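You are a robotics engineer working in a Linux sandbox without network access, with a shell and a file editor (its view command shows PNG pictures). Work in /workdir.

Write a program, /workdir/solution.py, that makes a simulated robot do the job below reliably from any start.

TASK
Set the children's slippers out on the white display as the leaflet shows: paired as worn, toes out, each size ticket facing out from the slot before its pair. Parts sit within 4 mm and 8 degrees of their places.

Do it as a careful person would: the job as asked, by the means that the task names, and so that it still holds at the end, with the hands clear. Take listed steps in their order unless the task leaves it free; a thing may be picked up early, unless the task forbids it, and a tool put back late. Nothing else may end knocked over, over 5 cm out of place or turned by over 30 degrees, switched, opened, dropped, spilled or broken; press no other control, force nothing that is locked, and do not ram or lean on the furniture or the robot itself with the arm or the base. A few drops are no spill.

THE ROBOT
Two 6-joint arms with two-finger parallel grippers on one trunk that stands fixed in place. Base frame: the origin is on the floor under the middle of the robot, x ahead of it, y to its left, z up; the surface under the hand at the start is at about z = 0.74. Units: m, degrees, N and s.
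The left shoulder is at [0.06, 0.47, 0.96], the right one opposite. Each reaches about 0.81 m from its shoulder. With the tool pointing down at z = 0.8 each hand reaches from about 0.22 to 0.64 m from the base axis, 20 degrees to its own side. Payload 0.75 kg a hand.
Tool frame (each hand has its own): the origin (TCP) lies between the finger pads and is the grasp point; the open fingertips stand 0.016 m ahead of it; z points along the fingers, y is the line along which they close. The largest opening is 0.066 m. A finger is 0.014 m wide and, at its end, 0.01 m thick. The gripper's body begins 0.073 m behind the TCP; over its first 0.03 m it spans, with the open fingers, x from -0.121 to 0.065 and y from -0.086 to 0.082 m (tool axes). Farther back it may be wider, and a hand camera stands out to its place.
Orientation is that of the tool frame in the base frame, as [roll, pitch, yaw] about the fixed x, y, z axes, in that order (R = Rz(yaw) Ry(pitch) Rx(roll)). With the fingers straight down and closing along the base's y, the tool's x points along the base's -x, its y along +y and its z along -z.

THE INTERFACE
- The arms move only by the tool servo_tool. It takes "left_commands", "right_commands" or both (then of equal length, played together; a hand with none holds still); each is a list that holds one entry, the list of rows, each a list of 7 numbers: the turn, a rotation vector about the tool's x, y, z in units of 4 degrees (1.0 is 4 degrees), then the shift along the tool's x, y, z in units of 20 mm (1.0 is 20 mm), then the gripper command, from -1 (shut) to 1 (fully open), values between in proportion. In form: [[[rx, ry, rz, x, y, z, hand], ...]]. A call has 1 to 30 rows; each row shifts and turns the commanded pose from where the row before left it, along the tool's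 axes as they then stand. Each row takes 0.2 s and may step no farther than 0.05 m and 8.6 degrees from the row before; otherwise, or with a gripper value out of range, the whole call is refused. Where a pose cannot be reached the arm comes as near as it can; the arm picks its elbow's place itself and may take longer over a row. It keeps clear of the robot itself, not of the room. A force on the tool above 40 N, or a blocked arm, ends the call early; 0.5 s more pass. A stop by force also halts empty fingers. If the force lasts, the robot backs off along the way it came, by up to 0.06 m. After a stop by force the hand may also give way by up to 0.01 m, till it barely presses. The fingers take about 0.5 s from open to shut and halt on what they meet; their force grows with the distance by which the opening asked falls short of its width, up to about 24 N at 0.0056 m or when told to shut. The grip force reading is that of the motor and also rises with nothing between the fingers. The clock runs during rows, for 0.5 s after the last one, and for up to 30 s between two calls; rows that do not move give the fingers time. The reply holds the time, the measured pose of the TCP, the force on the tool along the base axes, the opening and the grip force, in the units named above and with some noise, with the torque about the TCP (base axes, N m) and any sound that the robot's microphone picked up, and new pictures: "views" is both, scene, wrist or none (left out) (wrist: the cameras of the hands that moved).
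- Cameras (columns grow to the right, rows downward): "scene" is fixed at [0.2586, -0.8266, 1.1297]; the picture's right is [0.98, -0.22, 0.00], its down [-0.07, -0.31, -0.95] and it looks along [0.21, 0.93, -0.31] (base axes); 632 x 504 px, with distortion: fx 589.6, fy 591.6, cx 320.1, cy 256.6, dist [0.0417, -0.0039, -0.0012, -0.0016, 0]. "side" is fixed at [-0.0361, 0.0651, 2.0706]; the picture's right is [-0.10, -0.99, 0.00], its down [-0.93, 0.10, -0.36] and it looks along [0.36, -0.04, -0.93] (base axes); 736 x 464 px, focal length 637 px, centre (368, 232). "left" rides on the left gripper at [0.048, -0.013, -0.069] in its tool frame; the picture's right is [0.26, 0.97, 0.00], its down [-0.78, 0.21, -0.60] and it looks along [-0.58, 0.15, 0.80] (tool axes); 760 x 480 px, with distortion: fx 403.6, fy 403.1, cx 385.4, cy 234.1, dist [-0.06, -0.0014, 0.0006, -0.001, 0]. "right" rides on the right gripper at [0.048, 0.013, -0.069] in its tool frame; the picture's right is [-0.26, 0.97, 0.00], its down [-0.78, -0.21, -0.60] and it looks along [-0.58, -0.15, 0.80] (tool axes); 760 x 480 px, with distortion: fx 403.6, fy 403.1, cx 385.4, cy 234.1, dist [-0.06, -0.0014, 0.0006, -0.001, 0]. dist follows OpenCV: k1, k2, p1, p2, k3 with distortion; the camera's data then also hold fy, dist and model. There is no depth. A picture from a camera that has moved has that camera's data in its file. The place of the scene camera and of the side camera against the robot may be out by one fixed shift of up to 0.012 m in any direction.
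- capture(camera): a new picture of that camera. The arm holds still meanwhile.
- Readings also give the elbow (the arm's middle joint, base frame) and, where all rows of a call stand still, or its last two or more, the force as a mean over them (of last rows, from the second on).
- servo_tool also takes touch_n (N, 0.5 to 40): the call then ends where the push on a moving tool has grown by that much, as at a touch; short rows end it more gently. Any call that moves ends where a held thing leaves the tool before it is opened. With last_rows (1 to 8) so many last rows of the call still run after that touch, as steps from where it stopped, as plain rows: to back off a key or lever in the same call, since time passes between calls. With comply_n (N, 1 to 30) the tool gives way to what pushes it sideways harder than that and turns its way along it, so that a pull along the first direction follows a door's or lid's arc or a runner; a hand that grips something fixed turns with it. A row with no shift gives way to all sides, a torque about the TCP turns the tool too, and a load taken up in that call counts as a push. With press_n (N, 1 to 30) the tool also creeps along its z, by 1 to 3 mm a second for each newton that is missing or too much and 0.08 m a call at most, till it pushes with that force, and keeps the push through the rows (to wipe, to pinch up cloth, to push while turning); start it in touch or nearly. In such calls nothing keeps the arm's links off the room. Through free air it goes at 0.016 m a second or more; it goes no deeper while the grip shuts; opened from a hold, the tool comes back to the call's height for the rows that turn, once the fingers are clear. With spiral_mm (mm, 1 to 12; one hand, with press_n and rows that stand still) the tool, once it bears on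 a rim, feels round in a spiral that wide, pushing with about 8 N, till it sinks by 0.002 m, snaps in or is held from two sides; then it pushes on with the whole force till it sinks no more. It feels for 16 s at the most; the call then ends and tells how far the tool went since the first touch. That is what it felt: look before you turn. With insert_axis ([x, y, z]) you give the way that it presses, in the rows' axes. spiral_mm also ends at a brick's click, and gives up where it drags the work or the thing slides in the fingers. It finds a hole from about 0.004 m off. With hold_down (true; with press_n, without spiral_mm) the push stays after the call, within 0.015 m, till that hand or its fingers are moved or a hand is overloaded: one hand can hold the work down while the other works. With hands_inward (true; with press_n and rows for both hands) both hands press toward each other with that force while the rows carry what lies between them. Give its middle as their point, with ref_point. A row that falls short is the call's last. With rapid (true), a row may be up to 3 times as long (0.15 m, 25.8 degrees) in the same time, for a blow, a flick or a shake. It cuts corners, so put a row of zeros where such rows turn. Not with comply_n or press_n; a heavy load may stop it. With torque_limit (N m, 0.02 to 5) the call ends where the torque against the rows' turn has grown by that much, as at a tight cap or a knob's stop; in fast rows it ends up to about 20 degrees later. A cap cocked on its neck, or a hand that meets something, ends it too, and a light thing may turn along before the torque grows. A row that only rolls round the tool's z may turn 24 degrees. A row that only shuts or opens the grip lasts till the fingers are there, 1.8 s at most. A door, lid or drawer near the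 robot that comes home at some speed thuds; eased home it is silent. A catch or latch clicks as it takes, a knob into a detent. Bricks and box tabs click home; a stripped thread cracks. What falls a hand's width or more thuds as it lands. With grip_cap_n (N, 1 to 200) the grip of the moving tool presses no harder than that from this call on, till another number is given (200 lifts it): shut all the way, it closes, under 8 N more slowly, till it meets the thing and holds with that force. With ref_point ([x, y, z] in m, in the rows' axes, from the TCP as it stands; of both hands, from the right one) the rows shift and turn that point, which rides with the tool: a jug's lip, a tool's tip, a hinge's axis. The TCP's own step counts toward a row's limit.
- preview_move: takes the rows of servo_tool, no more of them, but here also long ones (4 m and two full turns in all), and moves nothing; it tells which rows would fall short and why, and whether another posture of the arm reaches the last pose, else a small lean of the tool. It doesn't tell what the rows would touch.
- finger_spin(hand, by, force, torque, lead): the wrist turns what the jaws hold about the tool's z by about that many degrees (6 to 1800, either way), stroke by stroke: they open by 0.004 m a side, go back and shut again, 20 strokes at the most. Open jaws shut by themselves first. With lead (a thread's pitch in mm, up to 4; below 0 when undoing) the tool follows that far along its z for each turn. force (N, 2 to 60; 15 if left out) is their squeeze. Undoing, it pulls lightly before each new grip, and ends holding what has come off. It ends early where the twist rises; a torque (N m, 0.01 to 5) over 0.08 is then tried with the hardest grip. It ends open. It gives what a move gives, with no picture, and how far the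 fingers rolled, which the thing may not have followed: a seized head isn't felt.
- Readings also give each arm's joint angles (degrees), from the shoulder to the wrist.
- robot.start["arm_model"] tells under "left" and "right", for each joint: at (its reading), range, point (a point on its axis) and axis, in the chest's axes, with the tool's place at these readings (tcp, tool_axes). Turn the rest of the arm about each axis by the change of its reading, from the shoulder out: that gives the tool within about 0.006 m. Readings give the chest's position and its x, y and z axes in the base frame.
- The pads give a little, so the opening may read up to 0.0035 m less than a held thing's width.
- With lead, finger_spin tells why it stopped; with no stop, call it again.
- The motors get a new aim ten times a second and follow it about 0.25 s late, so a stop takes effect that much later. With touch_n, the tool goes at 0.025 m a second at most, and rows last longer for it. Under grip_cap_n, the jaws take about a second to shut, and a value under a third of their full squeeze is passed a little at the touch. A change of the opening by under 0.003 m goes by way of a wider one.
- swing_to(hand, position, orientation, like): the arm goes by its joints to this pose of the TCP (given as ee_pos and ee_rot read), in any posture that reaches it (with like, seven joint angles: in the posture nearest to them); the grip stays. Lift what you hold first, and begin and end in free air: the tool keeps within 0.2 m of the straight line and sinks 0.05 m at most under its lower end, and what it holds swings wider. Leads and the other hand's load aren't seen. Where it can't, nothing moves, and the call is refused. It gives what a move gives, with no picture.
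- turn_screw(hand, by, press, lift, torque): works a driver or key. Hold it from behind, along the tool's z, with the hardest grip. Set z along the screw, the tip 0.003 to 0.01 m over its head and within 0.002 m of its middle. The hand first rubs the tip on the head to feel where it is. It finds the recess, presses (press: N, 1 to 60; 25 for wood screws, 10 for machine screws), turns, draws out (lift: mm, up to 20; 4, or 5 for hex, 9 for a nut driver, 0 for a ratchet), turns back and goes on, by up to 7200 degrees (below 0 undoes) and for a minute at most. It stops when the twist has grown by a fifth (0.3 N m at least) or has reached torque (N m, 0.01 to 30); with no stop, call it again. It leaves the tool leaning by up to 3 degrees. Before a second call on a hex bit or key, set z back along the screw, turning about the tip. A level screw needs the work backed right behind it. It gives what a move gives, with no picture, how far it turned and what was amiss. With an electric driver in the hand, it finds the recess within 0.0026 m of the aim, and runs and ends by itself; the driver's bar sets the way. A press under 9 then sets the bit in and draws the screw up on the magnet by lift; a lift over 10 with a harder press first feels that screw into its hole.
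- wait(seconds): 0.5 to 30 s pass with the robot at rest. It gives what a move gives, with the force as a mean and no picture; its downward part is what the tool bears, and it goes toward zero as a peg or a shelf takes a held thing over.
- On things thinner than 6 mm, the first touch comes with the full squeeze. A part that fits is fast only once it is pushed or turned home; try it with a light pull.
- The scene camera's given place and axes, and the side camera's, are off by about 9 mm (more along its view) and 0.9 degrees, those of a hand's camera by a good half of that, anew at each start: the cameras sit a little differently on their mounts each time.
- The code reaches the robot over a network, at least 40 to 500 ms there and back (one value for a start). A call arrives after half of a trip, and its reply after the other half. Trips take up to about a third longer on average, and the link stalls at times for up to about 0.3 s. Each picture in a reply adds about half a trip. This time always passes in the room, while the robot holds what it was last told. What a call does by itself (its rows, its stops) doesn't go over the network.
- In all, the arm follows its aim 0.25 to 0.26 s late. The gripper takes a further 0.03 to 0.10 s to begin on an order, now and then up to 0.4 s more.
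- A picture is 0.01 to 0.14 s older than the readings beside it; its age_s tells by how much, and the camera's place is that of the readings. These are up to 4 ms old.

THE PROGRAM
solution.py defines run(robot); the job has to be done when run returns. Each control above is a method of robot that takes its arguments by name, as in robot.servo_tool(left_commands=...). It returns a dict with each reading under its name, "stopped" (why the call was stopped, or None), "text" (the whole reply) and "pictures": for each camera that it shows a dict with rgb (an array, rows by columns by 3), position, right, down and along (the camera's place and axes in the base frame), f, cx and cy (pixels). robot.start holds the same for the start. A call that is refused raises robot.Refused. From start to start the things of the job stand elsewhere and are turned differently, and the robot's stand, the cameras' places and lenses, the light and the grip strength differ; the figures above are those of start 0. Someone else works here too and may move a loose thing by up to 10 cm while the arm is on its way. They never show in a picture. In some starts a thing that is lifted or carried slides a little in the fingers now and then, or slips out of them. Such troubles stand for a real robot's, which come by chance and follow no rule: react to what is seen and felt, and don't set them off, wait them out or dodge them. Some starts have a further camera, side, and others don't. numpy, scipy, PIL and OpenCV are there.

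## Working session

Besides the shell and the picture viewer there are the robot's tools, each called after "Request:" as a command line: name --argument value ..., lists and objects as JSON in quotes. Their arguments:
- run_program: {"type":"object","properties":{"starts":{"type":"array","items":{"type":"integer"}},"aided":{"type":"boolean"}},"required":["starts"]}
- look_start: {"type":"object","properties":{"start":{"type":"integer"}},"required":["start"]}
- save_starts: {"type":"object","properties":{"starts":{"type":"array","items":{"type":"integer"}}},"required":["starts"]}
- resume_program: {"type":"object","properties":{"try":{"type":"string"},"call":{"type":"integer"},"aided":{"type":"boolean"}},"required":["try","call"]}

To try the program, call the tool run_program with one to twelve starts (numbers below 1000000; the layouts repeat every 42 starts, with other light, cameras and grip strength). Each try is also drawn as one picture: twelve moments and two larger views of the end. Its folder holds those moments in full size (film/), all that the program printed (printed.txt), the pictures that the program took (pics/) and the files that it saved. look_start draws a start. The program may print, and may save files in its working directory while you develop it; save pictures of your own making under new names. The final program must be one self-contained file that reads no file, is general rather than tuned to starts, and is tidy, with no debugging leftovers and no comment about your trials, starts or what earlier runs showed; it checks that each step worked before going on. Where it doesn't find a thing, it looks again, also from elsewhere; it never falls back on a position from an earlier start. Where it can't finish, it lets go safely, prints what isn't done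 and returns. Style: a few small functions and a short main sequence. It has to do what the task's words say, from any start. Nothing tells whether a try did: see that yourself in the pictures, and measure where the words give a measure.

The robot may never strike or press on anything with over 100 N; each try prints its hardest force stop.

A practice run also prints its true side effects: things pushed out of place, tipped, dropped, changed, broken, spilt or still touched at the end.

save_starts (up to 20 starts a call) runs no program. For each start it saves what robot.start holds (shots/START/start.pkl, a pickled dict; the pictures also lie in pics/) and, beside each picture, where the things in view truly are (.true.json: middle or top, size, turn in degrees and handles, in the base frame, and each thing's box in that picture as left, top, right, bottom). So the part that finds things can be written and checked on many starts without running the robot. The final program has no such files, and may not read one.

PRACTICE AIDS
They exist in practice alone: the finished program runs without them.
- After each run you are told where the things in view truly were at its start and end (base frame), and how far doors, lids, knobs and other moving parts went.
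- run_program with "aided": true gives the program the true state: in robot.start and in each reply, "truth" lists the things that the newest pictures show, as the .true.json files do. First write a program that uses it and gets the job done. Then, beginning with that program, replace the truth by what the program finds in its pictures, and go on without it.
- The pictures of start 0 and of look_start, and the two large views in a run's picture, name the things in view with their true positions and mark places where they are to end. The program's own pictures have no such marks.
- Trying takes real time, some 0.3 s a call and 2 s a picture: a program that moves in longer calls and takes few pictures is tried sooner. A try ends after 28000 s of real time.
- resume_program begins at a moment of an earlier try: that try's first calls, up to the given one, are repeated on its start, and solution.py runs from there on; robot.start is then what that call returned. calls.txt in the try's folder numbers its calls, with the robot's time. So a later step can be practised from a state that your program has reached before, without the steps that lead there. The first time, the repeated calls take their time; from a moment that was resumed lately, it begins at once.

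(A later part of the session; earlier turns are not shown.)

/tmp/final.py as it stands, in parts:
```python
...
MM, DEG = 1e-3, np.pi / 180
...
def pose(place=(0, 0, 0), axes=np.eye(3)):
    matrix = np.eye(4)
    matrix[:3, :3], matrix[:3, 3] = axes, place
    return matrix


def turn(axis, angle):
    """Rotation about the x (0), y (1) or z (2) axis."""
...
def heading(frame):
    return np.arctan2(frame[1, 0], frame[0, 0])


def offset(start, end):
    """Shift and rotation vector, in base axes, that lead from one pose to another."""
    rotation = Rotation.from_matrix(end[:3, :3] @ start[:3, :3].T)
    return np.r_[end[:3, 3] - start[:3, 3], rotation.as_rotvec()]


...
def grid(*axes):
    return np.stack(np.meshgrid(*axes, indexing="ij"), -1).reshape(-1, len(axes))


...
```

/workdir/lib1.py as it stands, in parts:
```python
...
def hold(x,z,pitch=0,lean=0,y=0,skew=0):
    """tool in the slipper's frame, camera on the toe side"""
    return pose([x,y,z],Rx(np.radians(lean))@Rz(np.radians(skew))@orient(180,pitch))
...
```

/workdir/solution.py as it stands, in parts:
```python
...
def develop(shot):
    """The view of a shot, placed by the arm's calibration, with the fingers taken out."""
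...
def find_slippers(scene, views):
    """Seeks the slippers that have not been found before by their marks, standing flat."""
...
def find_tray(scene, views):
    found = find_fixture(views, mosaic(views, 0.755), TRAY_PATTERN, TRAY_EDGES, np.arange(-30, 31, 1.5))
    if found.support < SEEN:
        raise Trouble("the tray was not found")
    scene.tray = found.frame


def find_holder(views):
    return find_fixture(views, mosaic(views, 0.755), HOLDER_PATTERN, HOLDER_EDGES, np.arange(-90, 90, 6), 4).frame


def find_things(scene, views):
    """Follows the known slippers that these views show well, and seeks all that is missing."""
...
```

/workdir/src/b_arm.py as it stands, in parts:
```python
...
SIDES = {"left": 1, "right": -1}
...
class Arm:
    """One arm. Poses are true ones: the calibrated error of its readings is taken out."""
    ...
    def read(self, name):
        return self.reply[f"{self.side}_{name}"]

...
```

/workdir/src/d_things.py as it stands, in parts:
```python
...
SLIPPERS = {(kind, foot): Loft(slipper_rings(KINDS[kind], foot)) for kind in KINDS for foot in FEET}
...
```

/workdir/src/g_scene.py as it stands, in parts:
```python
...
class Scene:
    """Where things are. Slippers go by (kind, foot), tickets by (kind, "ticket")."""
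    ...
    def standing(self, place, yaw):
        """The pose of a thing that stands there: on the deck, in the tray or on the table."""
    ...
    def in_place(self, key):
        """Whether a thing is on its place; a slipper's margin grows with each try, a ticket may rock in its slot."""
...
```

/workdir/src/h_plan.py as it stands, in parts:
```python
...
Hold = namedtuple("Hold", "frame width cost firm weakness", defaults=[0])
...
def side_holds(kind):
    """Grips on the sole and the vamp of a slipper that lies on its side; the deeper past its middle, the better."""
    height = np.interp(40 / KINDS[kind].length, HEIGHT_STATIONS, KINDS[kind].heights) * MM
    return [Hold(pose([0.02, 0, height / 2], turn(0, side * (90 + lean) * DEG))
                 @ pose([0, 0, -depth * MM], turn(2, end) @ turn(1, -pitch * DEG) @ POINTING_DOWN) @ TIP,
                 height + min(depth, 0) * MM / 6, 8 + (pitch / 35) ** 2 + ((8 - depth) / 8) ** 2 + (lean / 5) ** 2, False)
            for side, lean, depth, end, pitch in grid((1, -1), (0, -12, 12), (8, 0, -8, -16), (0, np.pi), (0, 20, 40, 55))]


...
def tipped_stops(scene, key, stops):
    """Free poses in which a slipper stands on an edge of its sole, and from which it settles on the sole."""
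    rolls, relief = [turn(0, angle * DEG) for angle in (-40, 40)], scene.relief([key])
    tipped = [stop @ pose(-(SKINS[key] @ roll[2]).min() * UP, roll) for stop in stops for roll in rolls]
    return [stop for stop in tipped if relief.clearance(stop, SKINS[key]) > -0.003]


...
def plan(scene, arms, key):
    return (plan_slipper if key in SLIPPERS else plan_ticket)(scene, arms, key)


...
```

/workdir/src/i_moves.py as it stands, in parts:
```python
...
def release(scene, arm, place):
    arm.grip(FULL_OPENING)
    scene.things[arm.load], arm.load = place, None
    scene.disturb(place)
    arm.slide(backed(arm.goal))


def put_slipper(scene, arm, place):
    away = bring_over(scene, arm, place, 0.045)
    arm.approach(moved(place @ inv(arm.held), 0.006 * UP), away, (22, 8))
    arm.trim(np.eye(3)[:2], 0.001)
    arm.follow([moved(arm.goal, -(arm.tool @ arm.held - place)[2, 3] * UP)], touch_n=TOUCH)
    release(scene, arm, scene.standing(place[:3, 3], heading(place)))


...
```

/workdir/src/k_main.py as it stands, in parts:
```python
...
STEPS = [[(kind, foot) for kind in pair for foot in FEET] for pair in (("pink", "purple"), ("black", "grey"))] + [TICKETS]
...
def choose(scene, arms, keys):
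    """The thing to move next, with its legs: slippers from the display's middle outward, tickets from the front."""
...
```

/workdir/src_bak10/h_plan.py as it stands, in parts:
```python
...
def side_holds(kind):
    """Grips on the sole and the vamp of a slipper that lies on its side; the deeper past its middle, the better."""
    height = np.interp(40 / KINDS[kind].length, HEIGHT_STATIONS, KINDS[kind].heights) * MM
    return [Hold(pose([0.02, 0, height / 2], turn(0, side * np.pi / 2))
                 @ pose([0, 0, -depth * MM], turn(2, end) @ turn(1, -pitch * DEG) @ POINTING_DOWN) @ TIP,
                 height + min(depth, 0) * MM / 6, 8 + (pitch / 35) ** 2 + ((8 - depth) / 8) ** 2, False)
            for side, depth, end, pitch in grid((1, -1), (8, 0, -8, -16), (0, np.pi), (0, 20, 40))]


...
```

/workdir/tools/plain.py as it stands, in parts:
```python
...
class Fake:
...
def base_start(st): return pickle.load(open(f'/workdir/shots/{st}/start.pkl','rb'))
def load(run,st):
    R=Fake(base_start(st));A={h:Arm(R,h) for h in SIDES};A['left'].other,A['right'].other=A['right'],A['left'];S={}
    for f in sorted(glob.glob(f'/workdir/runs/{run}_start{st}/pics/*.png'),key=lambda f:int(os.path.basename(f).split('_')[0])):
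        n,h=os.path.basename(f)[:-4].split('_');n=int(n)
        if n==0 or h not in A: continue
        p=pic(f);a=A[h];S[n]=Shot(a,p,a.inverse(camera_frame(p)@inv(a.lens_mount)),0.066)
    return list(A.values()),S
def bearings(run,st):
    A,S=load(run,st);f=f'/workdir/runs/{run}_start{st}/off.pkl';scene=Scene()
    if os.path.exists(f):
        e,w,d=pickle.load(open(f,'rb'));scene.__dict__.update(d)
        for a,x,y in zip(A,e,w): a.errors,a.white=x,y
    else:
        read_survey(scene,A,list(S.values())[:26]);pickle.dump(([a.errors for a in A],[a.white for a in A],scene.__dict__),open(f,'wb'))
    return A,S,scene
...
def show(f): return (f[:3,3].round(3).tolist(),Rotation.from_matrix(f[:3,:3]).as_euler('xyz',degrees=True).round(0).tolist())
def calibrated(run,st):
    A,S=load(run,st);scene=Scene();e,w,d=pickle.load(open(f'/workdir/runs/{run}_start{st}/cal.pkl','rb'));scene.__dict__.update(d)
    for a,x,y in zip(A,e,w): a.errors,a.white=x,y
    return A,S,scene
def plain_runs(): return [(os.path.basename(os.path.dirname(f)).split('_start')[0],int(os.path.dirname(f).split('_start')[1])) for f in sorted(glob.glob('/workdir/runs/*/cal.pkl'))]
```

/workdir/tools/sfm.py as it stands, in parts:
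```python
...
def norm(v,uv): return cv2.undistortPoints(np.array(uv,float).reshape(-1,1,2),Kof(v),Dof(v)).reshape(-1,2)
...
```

View /workdir/v/r44d.png

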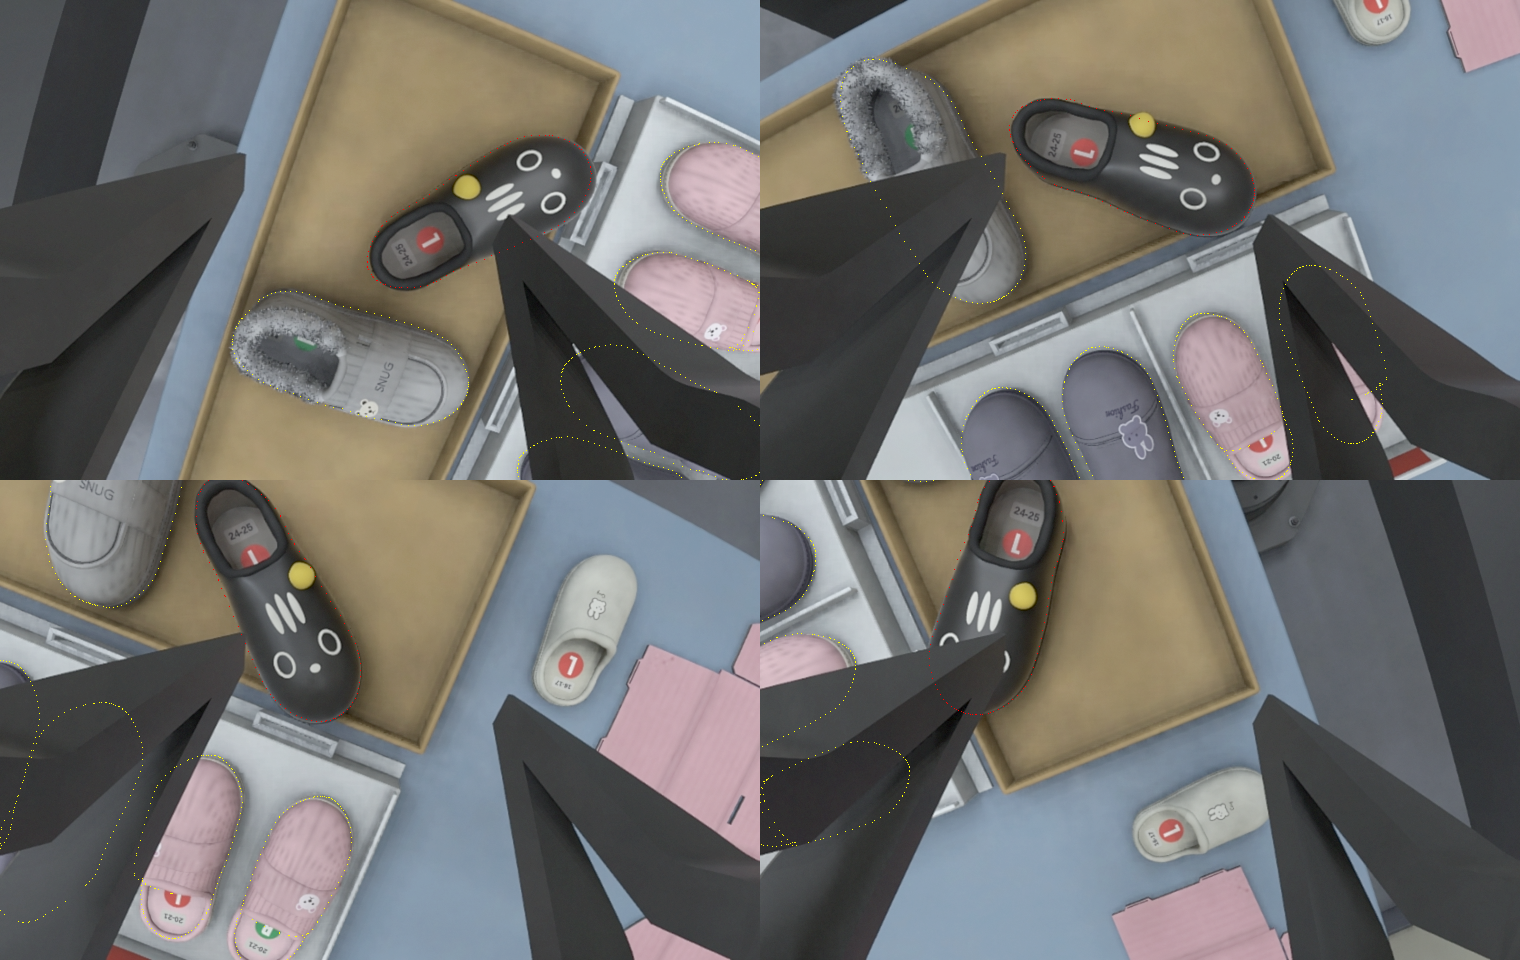

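```bash
cd /workdir; python3 - <<'E'
def sub(p,old,new):
    s=open(p).read();assert s.count(old)==1,(p,old);open(p,'w').write(s.replace(old,new))
sub('src/h_plan.py','''    return [Hold(pose([0.02, 0, height / 2], turn(0, side * (90 + lean) * DEG))
''','''    return [Hold(pose([0.02, 0, height / 2], turn(0, side * np.pi / 2))
''')
sub('src/h_plan.py',''' + ((8 - depth) / 8) ** 2 + (lean / 5) ** 2, False)
            for side, lean, depth, end, pitch in grid((1, -1), (0, -12, 12), (8, 0, -8, -16), (0, np.pi), (0, 20, 40, 55))]
''',''' + ((8 - depth) / 8) ** 2, False)
            for side, depth, end, pitch in grid((1, -1), (8, 0, -8, -16), (0, np.pi), (0, 20, 40, 55))]
''')
sub('src/h_plan.py','''    """Free poses in which a slipper stands on an edge of its sole, and from which it settles on the sole."""
    rolls, relief = [turn(0, angle * DEG) for angle in (-40, 40)], scene.relief([key])
''','''    """Free poses in which a slipper lies on its side, or stands on an edge of its sole and settles from there."""
    rolls, relief = [turn(0, angle * DEG) for angle in (-100, -40, 40, 100)], scene.relief([key])
''')
sub('src/i_moves.py','''    release(scene, arm, scene.standing(place[:3, 3], heading(place)))
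''','''    release(scene, arm, scene.standing(place[:3, 3], heading(place)) if place[2, 2] > 0 else place)
''')
E
cat > /tmp/e7.py <<'E'
exec(open('/workdir/tools/plain.py').read())
A,S,sc=bearings('044',133);key=('black','left')
for n in (379,294,530):
    sc.__dict__.update(pickle.load(open(f'/workdir/bench/sc133_{n}.pkl','rb')))
    t=time.time();c,legs=plan(sc,A,key);print(n,round(time.time()-t),'plan',c,[(l.arm.side,show(l.hold.frame),show(l.place)) for l in legs])
A,S,sc=bearings('044',84);sc.__dict__.update(pickle.load(open(f'/workdir/sc84.pkl','rb')))
t=time.time();c,legs=plan(sc,A,key);print(84,round(time.time()-t),'plan',c,[(l.arm.side,show(l.hold.frame),show(l.place)) for l in legs])
E
cat > /tmp/e8.py <<'E'
import sys,glob,pickle,time,os,json
exec(open('/workdir/tools/plain.py').read())
def hd(h):
    z=h.frame[:3,2];return '%d/%d'%(round(np.degrees(np.arcsin(-z[0]))),round(np.degrees(np.arctan2(z[1],-z[2]))))
new=slipper_holds
def old(*k): return [h._replace(weakness=0) for h in new(*k)]
R=plain_runs();print(len(R),flush=True)
for run,st in eval(sys.argv[1]):
    R=Fake(base_start(st));A=[Arm(R,h) for h in SIDES];A[0].other,A[1].other=A[1],A[0]
    f=f'/workdir/runs/{run}_start{st}/off.pkl';f=f if os.path.exists(f) else f.replace('off','cal')
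    e,w,d=pickle.load(open(f,'rb'));sc=Scene();sc.__dict__.update(d)
    for a,x in zip(A,e): a.errors=x
    print(run,st,len(sc.things),sc.display[:2,3].round(2),end=': ')
    if len([k for k in sc.things if k in SLIPPERS])<8: print();continue
    for step in STEPS[:2]:
        for _ in range(14):
            todo=[k for k in step if not sc.in_place(k)]
            if not todo: break
            try: key,legs=choose(sc,A,todo)
            except Trouble as t: print(t);break
            print(key[0][:2]+key[1][0].upper(),legs[0].arm.side[0]+hd(legs[0].hold),'%.2f'%norm(offset(sc.things[key],legs[0].place)[:3]),end=' | ');sc.things[key]=legs[0].place
    print(flush=True)
E
ls runs/*/cal.pkl runs/*/off.pkl | tr '\n' ' '; python3 /tmp/e7.py > /tmp/o1.txt 2>&1 & python3 /tmp/e8.py "[('044',133),('044',84)]" > /tmp/o2.txt 2>&1; wait; cat /tmp/o1.txt /tmp/o2.txt
```

```text
runs/034_start120/cal.pkl runs/034_start64/cal.pkl runs/034_start67/cal.pkl runs/034_start68/cal.pkl runs/034_start70/cal.pkl runs/035_start73/cal.pkl runs/035_start74/cal.pkl runs/035_start75/cal.pkl runs/035_start76/cal.pkl runs/035_start77/cal.pkl runs/035_start79/cal.pkl runs/036_start101/cal.pkl runs/036_start111/cal.pkl runs/036_start80/cal.pkl runs/036_start81/cal.pkl runs/036_start86/cal.pkl runs/036_start87/cal.pkl runs/037_start105/cal.pkl runs/037_start107/cal.pkl runs/037_start162/cal.pkl runs/037_start90/cal.pkl runs/037_start91/cal.pkl runs/037_start91/off.pkl runs/037_start99/cal.pkl runs/044_start133/off.pkl runs/044_start84/off.pkl 379 14 plan 51.37782924434906 [('right', ([0.034, -0.012, 0.023], [-90.0, 0.0, 55.0]), ([0.429, 0.076, 0.778], [-100.0, -0.0, 180.0])), ('left', ([0.022, -0.01, 0.023], [90.0, 0.0, 180.0]), ([0.431, 0.376, 0.761], [-40.0, -0.0, 180.0])), ('left', ([0.012, -0.006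, 0.04], [-156.0, 40.0, 16.0]), ([0.643, 0.048, 0.769], [0.0, 0.0, -180.0])), ('left', ([0.014, -0.008, 0.038], [-145.0, 44.0, 26.0]), ([0.656, 0.01, 0.769], [0.0, 0.0, -178.0]))]
294 19 plan 35.638467757582205 [('left', ([0.024, 0.01, 0.023], [90.0, 0.0, -20.0]), ([0.431, 0.376, 0.761], [40.0, -0.0, 180.0])), ('left', ([-0.005, 0.001, 0.043], [180.0, 0.0, -0.0]), ([0.431, 0.391, 0.761], [-40.0, -0.0, 180.0])), ('left', ([0.012, -0.006, 0.04], [-156.0, 40.0, 16.0]), ([0.643, 0.048, 0.769], [0.0, 0.0, -180.0])), ('left', ([0.014, -0.008, 0.038], [-145.0, 44.0, 26.0]), ([0.656, 0.01, 0.769], [0.0, 0.0, -178.0]))]
530 25 plan 52.53885850416479 [('right', ([0.034, -0.012, 0.023], [-90.0, 0.0, 55.0]), ([0.429, 0.076, 0.778], [-100.0, -0.0, 180.0])), ('left', ([0.022, -0.01, 0.023], [90.0, 0.0, 180.0]), ([0.431, 0.376, 0.761], [-40.0, -0.0, 180.0])), ('left', ([0.012, -0.006, 0.04], [-156.0, 40.0, 16.0]), ([0.643, 0.048, 0.769], [0.0, 0.0, -180.0])), ('left', ([0.014, -0.008, 0.038], [-145.0, 44.0, 26.0]), ([0.656, 0.01, 0.769], [0.0, 0.0, -178.0]))]
84 5 plan 8.30739428448684 [('left', ([-0.005, 0.001, 0.043], [180.0, 0.0, -0.0]), ([0.384, 0.063, 0.743], [0.0, -0.0, -179.0])), ('right', ([0.009, 0.006, 0.041], [166.0, 33.0, -8.0]), ([0.603, -0.036, 0.768], [0.0, 0.0, -178.0]))]
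23
044 133 12 [0.56 0.13]: puL l24/6 0.24 | puR r24/-18 0.29 | puR l24/0 0.27 | piL l12/-6 0.39 | piR l12/0 0.25 | blL l42/18 0.41 | blL l50/24 0.04 | grR l0/0 0.13 | grR r42/-18 0.27 | blR l42/6 0.29 | grL r34/0 0.27 | 
044 84 12 [0.51 0.08]: puL l24/0 0.23 | puR r12/0 0.27 | puR l12/0 0.27 | piL l0/-6 0.39 | piR l0/0 0.24 | blL l0/0 0.28 | blL r34/-12 0.24 | blR r0/0 0.13 | blR l42/6 0.22 | grR l0/0 0.09 | grR r24/-6 0.29 | grL r12/-6 0.26 | 
```

```bash
cd /workdir; cat > /tmp/e9.py <<'E'
exec(open('/workdir/tools/plain.py').read())
A,S,old=bearings('044',84);sc=Scene();sh=list(S.values())[:26]
V=[develop(s) for s in sh];sc.display=old.display;find_tray(sc,V);sc.holder=find_holder(V);find_things(sc,V)
print(len(sc.things),max(norm(offset(old.things[k],sc.things[k])) for k in old.things),norm(offset(old.tray,sc.tray)),norm(offset(old.holder,sc.holder)))
E
cat > /tmp/e8b.py <<'E'
src=open('/tmp/e8.py').read().replace("    print(run,st,len","    if len(sc.things)<8:\n        A,S,sc=calibrated(run,st);V=[develop(s) for s in list(S.values())[:26]]\n        if sc.tray is None: find_tray(sc,V)\n        find_slippers(sc,V)\n    print(run,st,len")
exec(src)
E
(python3 /tmp/e9.py; python3 /tmp/e8b.py "[('037',105),('037',99)]") > /tmp/o1.txt 2>&1 & python3 /tmp/e8b.py "[('037',162),('036',111),('037',90)]" > /tmp/o2.txt 2>&1; wait; cat /tmp/o1.txt /tmp/o2.txt; rm -rf src_bak11; cp -r src src_bak11; cat src/[a-y]_*.py > solution.py; python3 -c "import ast;ast.parse(open('solution.py').read())"
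```

```text
12 0.0 0.0 0.0
23
037 105 8 [0.56 0.12]: puL l24/6 0.23 | puR r24/-18 0.29 | puR l24/0 0.26 | piL l0/-6 0.11 | piL l12/0 0.30 | piR l12/0 0.23 | blL l42/18 0.41 | blL l50/24 0.04 | grR l0/0 0.16 | grR r42/-12 0.25 | blR l42/6 0.27 | grL r0/0 0.22 | grL r34/-6 0.24 | 
037 99 8 [ 0.51 -0.03]: puL l42/12 0.25 | puR r0/0 0.29 | puR l24/6 0.28 | piL r0/0 0.09 | piL l12/6 0.33 | piR l12/0 0.26 | blR r34/-6 0.30 | blL l12/0 0.28 | blL r24/0 0.26 | grR l0/0 0.03 | grR r12/0 0.34 | grL r0/-6 0.28 | 
23
037 162 8 [0.56 0.07]: puL l34/12 0.23 | puR r24/-6 0.27 | puR l24/0 0.27 | piL r0/0 0.02 | piL l12/6 0.37 | piR l12/0 0.24 | blL l0/0 0.29 | blL r50/-12 0.24 | grR l0/0 0.10 | grR r34/-6 0.28 | grL r12/-18 0.27 | blR r0/0 0.10 | blR l50/12 0.24 | 
036 111 8 [0.56 0.08]: puL l34/6 0.25 | puR r12/-6 0.27 | puR l24/0 0.29 | piL r0/0 0.02 | piL l12/6 0.38 | piR l12/0 0.28 | blR r0/0 0.12 | blR l42/12 0.25 | blL l0/0 0.28 | blL r50/-12 0.26 | grR l0/0 0.10 | grR r34/-6 0.30 | grL r12/-18 0.28 | 
037 90 8 [ 0.51 -0.03]: puL l42/12 0.23 | puR r0/0 0.29 | puR l24/6 0.25 | piL r0/0 0.09 | piL l12/6 0.30 | piR l12/0 0.23 | blR r34/-6 0.27 | blL l12/0 0.28 | blL r24/0 0.25 | grR l0/0 0.06 | grR r12/0 0.33 | grL r0/-6 0.25 | 
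```

Request:
run_program --starts '[175,85,88,93,102]'

```text
start 175: the program ran to its end; ended at 1768 s after 965 calls; force stops 0; side effects: none; picture: runs/046_start175/film.png
truly, at the start (base frame, m): small right-foot pink mule middle [0.431, 0.303, 0.765], turned -96.0 degrees; small left-foot pink mule middle [0.428, 0.012, 0.765], turned 95.0 degrees; pink size ticket middle [0.645, -0.291, 0.767], turned -101.0 degrees; small right-foot purple rabbit slipper middle [0.426, -0.182, 0.768], turned 84.0 degrees; small left-foot purple rabbit slipper middle [0.429, 0.109, 0.768], turned -87.0 degrees; purple size ticket middle [0.574, -0.277, 0.767], turned -101.0 degrees; small right-foot black cat slipper middle [0.427, -0.085, 0.769], turned -94.0 degrees; small left-foot black cat slipper middle [0.419, 0.391, 0.77], turned 88.0 degrees; black size ticket middle [0.68, -0.299, 0.767], turned -101.0 degrees; small right-foot grey bear slipper middle [0.43, 0.206, 0.773], turned 87.0 degrees; small left-foot grey bear slipper middle [0.425, -0.279, 0.773], turned -89.0 degrees; grey size ticket middle [0.61, -0.284, 0.767], turned -101.0 degrees; green scent jar middle [0.45, -0.59, 0.77], turned -91.0 degrees; yellow scent wick middle [0.46, -0.5, 0.762], turned 90.0 degrees; tester base middle [0.53, -0.77, 0.754], turned -90.0 degrees; yellow scent jar middle [0.545, -0.59, 0.77], turned -80.0 degrees
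truly, at the end (base frame, m): small right-foot pink mule middle [0.655, 0.399, 0.791], turned -96.0 degrees; small left-foot pink mule middle [0.655, 0.324, 0.791], turned -85.0 degrees; pink size ticket middle [0.556, 0.362, 0.765], turned -90.0 degrees; small right-foot purple rabbit slipper middle [0.656, 0.242, 0.794], turned -93.0 degrees; small left-foot purple rabbit slipper middle [0.657, 0.167, 0.794], turned -86.0 degrees; purple size ticket middle [0.557, 0.204, 0.765], turned -90.0 degrees; small right-foot black cat slipper middle [0.655, 0.084, 0.795], turned -93.0 degrees; small left-foot black cat slipper middle [0.655, 0.012, 0.796], turned -88.0 degrees; black size ticket middle [0.556, 0.046, 0.765], turned -90.0 degrees; small right-foot grey bear slipper middle [0.656, -0.074, 0.799], turned -93.0 degrees; small left-foot grey bear slipper middle [0.655, -0.15, 0.799], turned -88.0 degrees; grey size ticket middle [0.557, -0.111, 0.765], turned -90.0 degrees; red-dot baby slipper middle [0.41, 0.525, 0.756], turned -87.0 degrees; green scent jar middle [0.45, -0.59, 0.77], turned -91.0 degrees; yellow scent wick middle [0.46, -0.5, 0.762], turned 90.0 degrees; pink gift box right front ear middle [0.362, 0.683, 0.741], turned to -0.0 degrees (shut 90.0, open 0.0)
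truly, parts that move: pink gift box right front ear turns from 90 (shut) to 0 (open) degrees: -0 at the start, -0 to -0 on the way, -0 at the end; pink gift box right inner wall turns from 90 (shut) to 0 (open) degrees: 0 at the start, 0 to 0 on the way, 0 at the end; pink gift box right wall top turns from 90 (shut) to 0 (open) degrees: 0 at the start, 0 to 0 on the way, 0 at the end; pink gift box right back ear turns from 90 (shut) to 0 (open) degrees: 0 at the start, 0 to 0 on the way, 0 at the end; pink gift box right outer wall turns from 90 (shut) to 0 (open) degrees: 0 at the start, 0 to 0 on the way, 0 at the end; pink gift box right lid wing turns from 90 (shut) to 0 (open) degrees: 0 at the start, 0 to 0 on the way, 0 at the end
Setback: the right grey slipper seems to have been moved.
Setback: the right grey slipper is not where it was.
Setback: the pink ticket is not where it was.
Setback: the pink ticket is not where it was.
All slippers and tickets are in place.

start 85: the program ran to its end; ended at 1575 s after 775 calls; force stops 0; side effects: none; picture: runs/046_start85/film.png
truly, at the start (base frame, m): small right-foot pink mule middle [0.393, 0.205, 0.765], turned -97.0 degrees; small left-foot pink mule middle [0.381, -0.086, 0.765], turned 98.0 degrees; pink size ticket middle [0.721, -0.411, 0.767], turned -101.0 degrees; small right-foot purple rabbit slipper middle [0.386, -0.279, 0.768], turned 87.0 degrees; small left-foot purple rabbit slipper middle [0.378, 0.012, 0.768], turned -84.0 degrees; purple size ticket middle [0.651, -0.398, 0.767], turned -101.0 degrees; small right-foot black cat slipper middle [0.383, -0.183, 0.769], turned -91.0 degrees; small left-foot black cat slipper middle [0.369, 0.302, 0.77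], turned 96.0 degrees; black size ticket middle [0.757, -0.417, 0.767], turned -101.0 degrees; small right-foot grey bear slipper middle [0.375, 0.109, 0.773], turned 90.0 degrees; small left-foot grey bear slipper middle [0.389, -0.376, 0.773], turned -86.0 degrees; grey size ticket middle [0.686, -0.404, 0.767], turned -101.0 degrees; green scent jar middle [0.4, -0.69, 0.77], turned -91.0 degrees; yellow scent wick middle [0.41, -0.6, 0.762], turned 90.0 degrees; yellow scent jar middle [0.495, -0.69, 0.77], turned -80.0 degrees; long carton tray middle [0.379, -0.037, 0.753], turned -88.0 degrees
truly, at the end (base frame, m): small right-foot pink mule middle [0.605, 0.299, 0.791], turned -96.0 degrees; small left-foot pink mule middle [0.606, 0.225, 0.791], turned -84.0 degrees; pink size ticket middle [0.507, 0.262, 0.765], turned -90.0 degrees; small right-foot purple rabbit slipper middle [0.604, 0.142, 0.794], turned -94.0 degrees; small left-foot purple rabbit slipper middle [0.606, 0.066, 0.794], turned -87.0 degrees; purple size ticket middle [0.507, 0.105, 0.765], turned -90.0 degrees; small right-foot black cat slipper middle [0.605, -0.016, 0.795], turned -93.0 degrees; small left-foot black cat slipper middle [0.604, -0.093, 0.796], turned -87.0 degrees; black size ticket middle [0.506, -0.054, 0.765], turned -90.0 degrees; small right-foot grey bear slipper middle [0.606, -0.174, 0.799], turned -91.0 degrees; small left-foot grey bear slipper middle [0.606, -0.249, 0.799], turned -88.0 degrees; grey size ticket middle [0.506, -0.212, 0.765], turned -90.0 degrees; pink gift box right front ear middle [0.312, 0.583, 0.741], turned to -0.0 degrees (shut 90.0, open 0.0); yellow scent wick middle [0.41, -0.6, 0.762], turned 90.0 degrees; red-dot baby slipper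 middle [0.36, 0.425, 0.756], turned -87.0 degrees; pink gift box right inner wall middle [0.403, 0.509, 0.741], turned to 0.0 degrees (shut 90.0, open 0.0)
truly, parts that move: pink gift box right front ear turns from 90 (shut) to 0 (open) degrees: -0 at the start, -0 to -0 on the way, -0 at the end; pink gift box right wall top turns from 90 (shut) to 0 (open) degrees: 0 at the start, 0 to 0 on the way, 0 at the end; pink gift box right inner wall turns from 90 (shut) to 0 (open) degrees: 0 at the start, 0 to 0 on the way, 0 at the end; pink gift box right outer wall turns from 90 (shut) to 0 (open) degrees: 0 at the start, 0 to 0 on the way, 0 at the end; pink gift box right back ear turns from 90 (shut) to 0 (open) degrees: 0 at the start, 0 to 0 on the way, 0 at the end; pink gift box right lid wing turns from 90 (shut) to 0 (open) degrees: 0 at the start, 0 to 0 on the way, 0 at the end
Setback: the right arm was stopped: stopped in row 9 (right hand): the held thing left the tool; the commanded pose is now the measured one.
Setback: the left arm was stopped: stopped in row 9 (left hand): the held thing left the tool; the commanded pose is now the measured one.
All slippers and tickets are in place.

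start 88: the program ran to its end; ended at 1421 s after 708 calls; force stops 0; side effects: none; picture: runs/046_start88/film.png
truly, at the start (base frame, m): small right-foot pink mule middle [0.369, 0.266, 0.765], turned -93.0 degrees; small left-foot pink mule middle [0.377, -0.024, 0.765], turned 98.0 degrees; pink size ticket middle [0.706, -0.323, 0.767], turned -98.0 degrees; small right-foot purple rabbit slipper middle [0.382, -0.218, 0.768], turned 87.0 degrees; small left-foot purple rabbit slipper middle [0.374, 0.073, 0.768], turned -84.0 degrees; purple size ticket middle [0.634, -0.313, 0.767], turned -98.0 degrees; small right-foot black cat slipper middle [0.379, -0.121, 0.769], turned -91.0 degrees; small left-foot black cat slipper middle [0.366, 0.363, 0.77], turned 96.0 degrees; black size ticket middle [0.741, -0.328, 0.767], turned -98.0 degrees; small right-foot grey bear slipper middle [0.371, 0.17, 0.773], turned 90.0 degrees; small left-foot grey bear slipper middle [0.385, -0.315, 0.773], turned -86.0 degrees; grey size ticket middle [0.67, -0.318, 0.767], turned -98.0 degrees; green scent jar middle [0.4, -0.64, 0.77], turned -91.0 degrees; yellow scent wick middle [0.41, -0.55, 0.762], turned 90.0 degrees; yellow scent jar middle [0.495, -0.64, 0.77], turned -80.0 degrees; tester base middle [0.48, -0.82, 0.754], turned -90.0 degrees
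truly, at the end (base frame, m): small right-foot pink mule middle [0.605, 0.349, 0.791], turned -96.0 degrees; small left-foot pink mule middle [0.606, 0.274, 0.791], turned -85.0 degrees; pink size ticket middle [0.507, 0.312, 0.765], turned -90.0 degrees; small right-foot purple rabbit slipper middle [0.605, 0.191, 0.794], turned -93.0 degrees; small left-foot purple rabbit slipper middle [0.606, 0.117, 0.794], turned -87.0 degrees; purple size ticket middle [0.507, 0.154, 0.765], turned -90.0 degrees; small right-foot black cat slipper middle [0.606, 0.033, 0.795], turned -94.0 degrees; small left-foot black cat slipper middle [0.604, -0.041, 0.796], turned -87.0 degrees; black size ticket middle [0.507, -0.004, 0.765], turned -90.0 degrees; small right-foot grey bear slipper middle [0.605, -0.125, 0.799], turned -92.0 degrees; small left-foot grey bear slipper middle [0.605, -0.199, 0.799], turned -88.0 degrees; grey size ticket middle [0.506, -0.162, 0.765], turned -90.0 degrees; yellow scent wick middle [0.41, -0.55, 0.762], turned 90.0 degrees; red-dot baby slipper middle [0.36, 0.475, 0.756], turned -87.0 degrees; pink gift box right front ear middle [0.312, 0.633, 0.741], turned to -0.0 degrees (shut 90.0, open 0.0); green scent jar middle [0.4, -0.64, 0.77], turned -91.0 degrees
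truly, parts that move: pink gift box right front ear turns from 90 (shut) to 0 (open) degrees: -0 at the start, -0 to -0 on the way, -0 at the end; pink gift box right inner wall turns from 90 (shut) to 0 (open) degrees: 0 at the start, 0 to 0 on the way, 0 at the end; pink gift box right wall top turns from 90 (shut) to 0 (open) degrees: 0 at the start, 0 to 0 on the way, 0 at the end; pink gift box right back ear turns from 90 (shut) to 0 (open) degrees: 0 at the start, 0 to 0 on the way, 0 at the end; pink gift box right outer wall turns from 90 (shut) to 0 (open) degrees: 0 at the start, 0 to 0 on the way, 0 at the end; pink gift box right lid wing turns from 90 (shut) to 0 (open) degrees: 0 at the start, 0 to 0 on the way, 0 at the end
Setback: the left arm was stopped: stopped in row 9 (left hand): the held thing left the tool; the commanded pose is now the measured one.
Setback: the right arm was stopped: stopped in row 8 (right hand): the held thing left the tool; the commanded pose is now the measured one.
All slippers and tickets are in place.

start 93: the program ran to its end; ended at 1383 s after 709 calls; force stops 0; side effects: none; picture: runs/046_start93/film.png
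truly, at the start (base frame, m): small right-foot pink mule middle [0.37, 0.238, 0.765], turned -94.0 degrees; small left-foot pink mule middle [0.377, -0.053, 0.765], turned 97.0 degrees; pink size ticket middle [0.66, -0.313, 0.767], turned -92.0 degrees; small right-foot purple rabbit slipper middle [0.381, -0.246, 0.768], turned 86.0 degrees; small left-foot purple rabbit slipper middle [0.374, 0.045, 0.768], turned -85.0 degrees; purple size ticket middle [0.588, -0.311, 0.767], turned -92.0 degrees; small right-foot black cat slipper middle [0.379, -0.15, 0.769], turned -92.0 degrees; small left-foot black cat slipper middle [0.367, 0.335, 0.77], turned 95.0 degrees; black size ticket middle [0.696, -0.315, 0.767], turned -92.0 degrees; small right-foot grey bear slipper middle [0.372, 0.142, 0.773], turned 89.0 degrees; small left-foot grey bear slipper middle [0.384, -0.343, 0.773], turned -87.0 degrees; grey size ticket middle [0.624, -0.312, 0.767], turned -92.0 degrees; long carton tray middle [0.375, -0.004, 0.753], turned -89.0 degrees; red-dot baby slipper middle [0.36, 0.475, 0.756], turned -87.0 degrees
truly, at the end (base frame, m): small right-foot pink mule middle [0.603, 0.348, 0.791], turned -96.0 degrees; small left-foot pink mule middle [0.605, 0.274, 0.791], turned -83.0 degrees; pink size ticket middle [0.506, 0.312, 0.765], turned -90.0 degrees; small right-foot purple rabbit slipper middle [0.604, 0.191, 0.794], turned -94.0 degrees; small left-foot purple rabbit slipper middle [0.606, 0.117, 0.794], turned -86.0 degrees; purple size ticket middle [0.506, 0.154, 0.765], turned -90.0 degrees; small right-foot black cat slipper middle [0.607, 0.032, 0.795], turned -93.0 degrees; small left-foot black cat slipper middle [0.606, -0.042, 0.796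], turned -87.0 degrees; black size ticket middle [0.506, -0.004, 0.765], turned -90.0 degrees; small right-foot grey bear slipper middle [0.607, -0.124, 0.799], turned -93.0 degrees; small left-foot grey bear slipper middle [0.606, -0.199, 0.799], turned -89.0 degrees; grey size ticket middle [0.506, -0.162, 0.765], turned -90.0 degrees; yellow scent wick middle [0.41, -0.55, 0.762], turned 90.0 degrees; red-dot baby slipper middle [0.36, 0.475, 0.756], turned -87.0 degrees; pink gift box right front ear middle [0.312, 0.633, 0.741], turned to -0.0 degrees (shut 90.0, open 0.0); green scent jar middle [0.4, -0.64, 0.77], turned -91.0 degrees
truly, parts that move: pink gift box right front ear turns from 90 (shut) to 0 (open) degrees: -0 at the start, -0 to -0 on the way, -0 at the end; pink gift box right inner wall turns from 90 (shut) to 0 (open) degrees: 0 at the start, 0 to 0 on the way, 0 at the end; pink gift box right wall top turns from 90 (shut) to 0 (open) degrees: 0 at the start, 0 to 0 on the way, 0 at the end; pink gift box right back ear turns from 90 (shut) to 0 (open) degrees: 0 at the start, 0 to 0 on the way, 0 at the end; pink gift box right outer wall turns from 90 (shut) to 0 (open) degrees: 0 at the start, 0 to 0 on the way, 0 at the end; pink gift box right lid wing turns from 90 (shut) to 0 (open) degrees: 0 at the start, 0 to 0 on the way, 0 at the end
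Setback: the left arm was stopped: stopped in row 8 (left hand): the held thing left the tool; the commanded pose is now the measured one.
All slippers and tickets are in place.

start 102: the program ran to its end; ended at 1387 s after 744 calls; force stops 0; side effects: none; picture: runs/046_start102/film.png
truly, at the start (base frame, m): small right-foot pink mule middle [0.391, 0.243, 0.765], turned -97.0 degrees; small left-foot pink mule middle [0.382, -0.048, 0.765], turned 94.0 degrees; pink size ticket middle [0.684, -0.307, 0.767], turned -77.0 degrees; small right-foot purple rabbit slipper middle [0.376, -0.241, 0.768], turned 83.0 degrees; small left-foot purple rabbit slipper middle [0.385, 0.05, 0.768], turned -88.0 degrees; purple size ticket middle [0.613, -0.323, 0.767], turned -77.0 degrees; small right-foot black cat slipper middle [0.379, -0.145, 0.769], turned -95.0 degrees; small left-foot black cat slipper middle [0.382, 0.339, 0.77], turned 83.0 degrees; black size ticket middle [0.719, -0.299, 0.767], turned -77.0 degrees; small right-foot grey bear slipper middle [0.388, 0.147, 0.773], turned 86.0 degrees; small left-foot grey bear slipper middle [0.373, -0.338, 0.773], turned -90.0 degrees; grey size ticket middle [0.649, -0.315, 0.767], turned -77.0 degrees; long carton tray middle [0.384, 0.001, 0.753], turned -92.0 degrees
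truly, at the end (base frame, m): small right-foot pink mule middle [0.607, 0.348, 0.791], turned -96.0 degrees; small left-foot pink mule middle [0.605, 0.275, 0.791], turned -84.0 degrees; pink size ticket middle [0.507, 0.312, 0.765], turned -90.0 degrees; small right-foot purple rabbit slipper middle [0.605, 0.19, 0.794], turned -95.0 degrees; small left-foot purple rabbit slipper middle [0.606, 0.117, 0.794], turned -87.0 degrees; purple size ticket middle [0.506, 0.154, 0.765], turned -90.0 degrees; small right-foot black cat slipper middle [0.606, 0.032, 0.795], turned -93.0 degrees; small left-foot black cat slipper middle [0.604, -0.042, 0.796], turned -87.0 degrees; black size ticket middle [0.506, -0.003, 0.765], turned -90.0 degrees; small right-foot grey bear slipper middle [0.605, -0.124, 0.799], turned -92.0 degrees; small left-foot grey bear slipper middle [0.606, -0.2, 0.799], turned -88.0 degrees; grey size ticket middle [0.506, -0.162, 0.765], turned -90.0 degrees; red-dot baby slipper middle [0.36, 0.475, 0.756], turned -87.0 degrees; yellow scent wick middle [0.41, -0.55, 0.762], turned 90.0 degrees; green scent jar middle [0.4, -0.64, 0.77], turned -91.0 degrees; pink gift box right inner wall middle [0.403, 0.559, 0.741], turned to 0.0 degrees (shut 90.0, open 0.0)
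truly, parts that move: pink gift box right front ear turns from 90 (shut) to 0 (open) degrees: -0 at the start, -0 to -0 on the way, -0 at the end; pink gift box right inner wall turns from 90 (shut) to 0 (open) degrees: 0 at the start, 0 to 0 on the way, 0 at the end; pink gift box right wall top turns from 90 (shut) to 0 (open) degrees: 0 at the start, 0 to 0 on the way, 0 at the end; pink gift box right back ear turns from 90 (shut) to 0 (open) degrees: 0 at the start, 0 to 0 on the way, 0 at the end; pink gift box right outer wall turns from 90 (shut) to 0 (open) degrees: 0 at the start, 0 to 0 on the way, 0 at the end; pink gift box right lid wing turns from 90 (shut) to 0 (open) degrees: 0 at the start, 0 to 0 on the way, 0 at the end
Setback: the left arm was stopped: stopped in row 8 (left hand): the held thing left the tool; the commanded pose is now the measured one.
All slippers and tickets are in place.
```

```bash
cd /workdir; cat src/[a-y]_*.py | cmp - solution.py && echo "solution = src"; cmp solution.py runs/046_start175/solution.py && echo "solution = run 046"; ls -d runs/04[4-9]*
```

```text
solution = src
solution = run 046
runs/044_start103
runs/044_start133
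runs/044_start147
runs/044_start153
runs/044_start82
runs/044_start84
runs/046_start102
runs/046_start175
runs/046_start85
runs/046_start88
runs/046_start93
```

View /workdir/runs/046_start175/film.png

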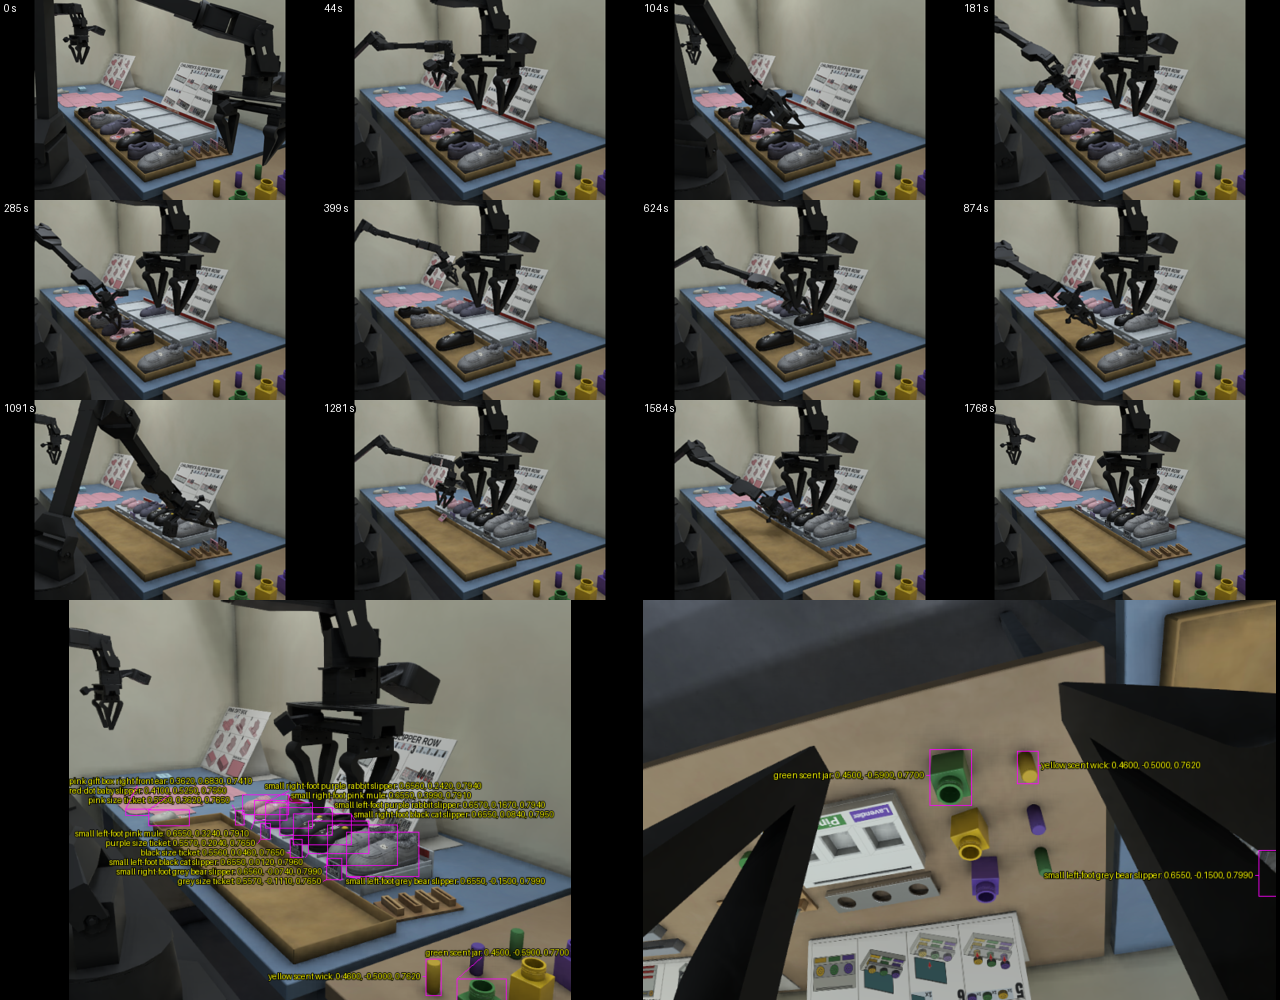

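```bash
cd /workdir; cat src/[a-y]_*.py | cmp - solution.py && echo same; wc solution.py; ls runs | tail -20
```

```text
same
 1761 11635 89634 solution.py
037_start107
037_start162
037_start90
037_start91
037_start99
040_start91
041_start91
042_start91
043_start91
044_start103
044_start133
044_start147
044_start153
044_start82
044_start84
046_start102
046_start175
046_start85
046_start88
046_start93
```

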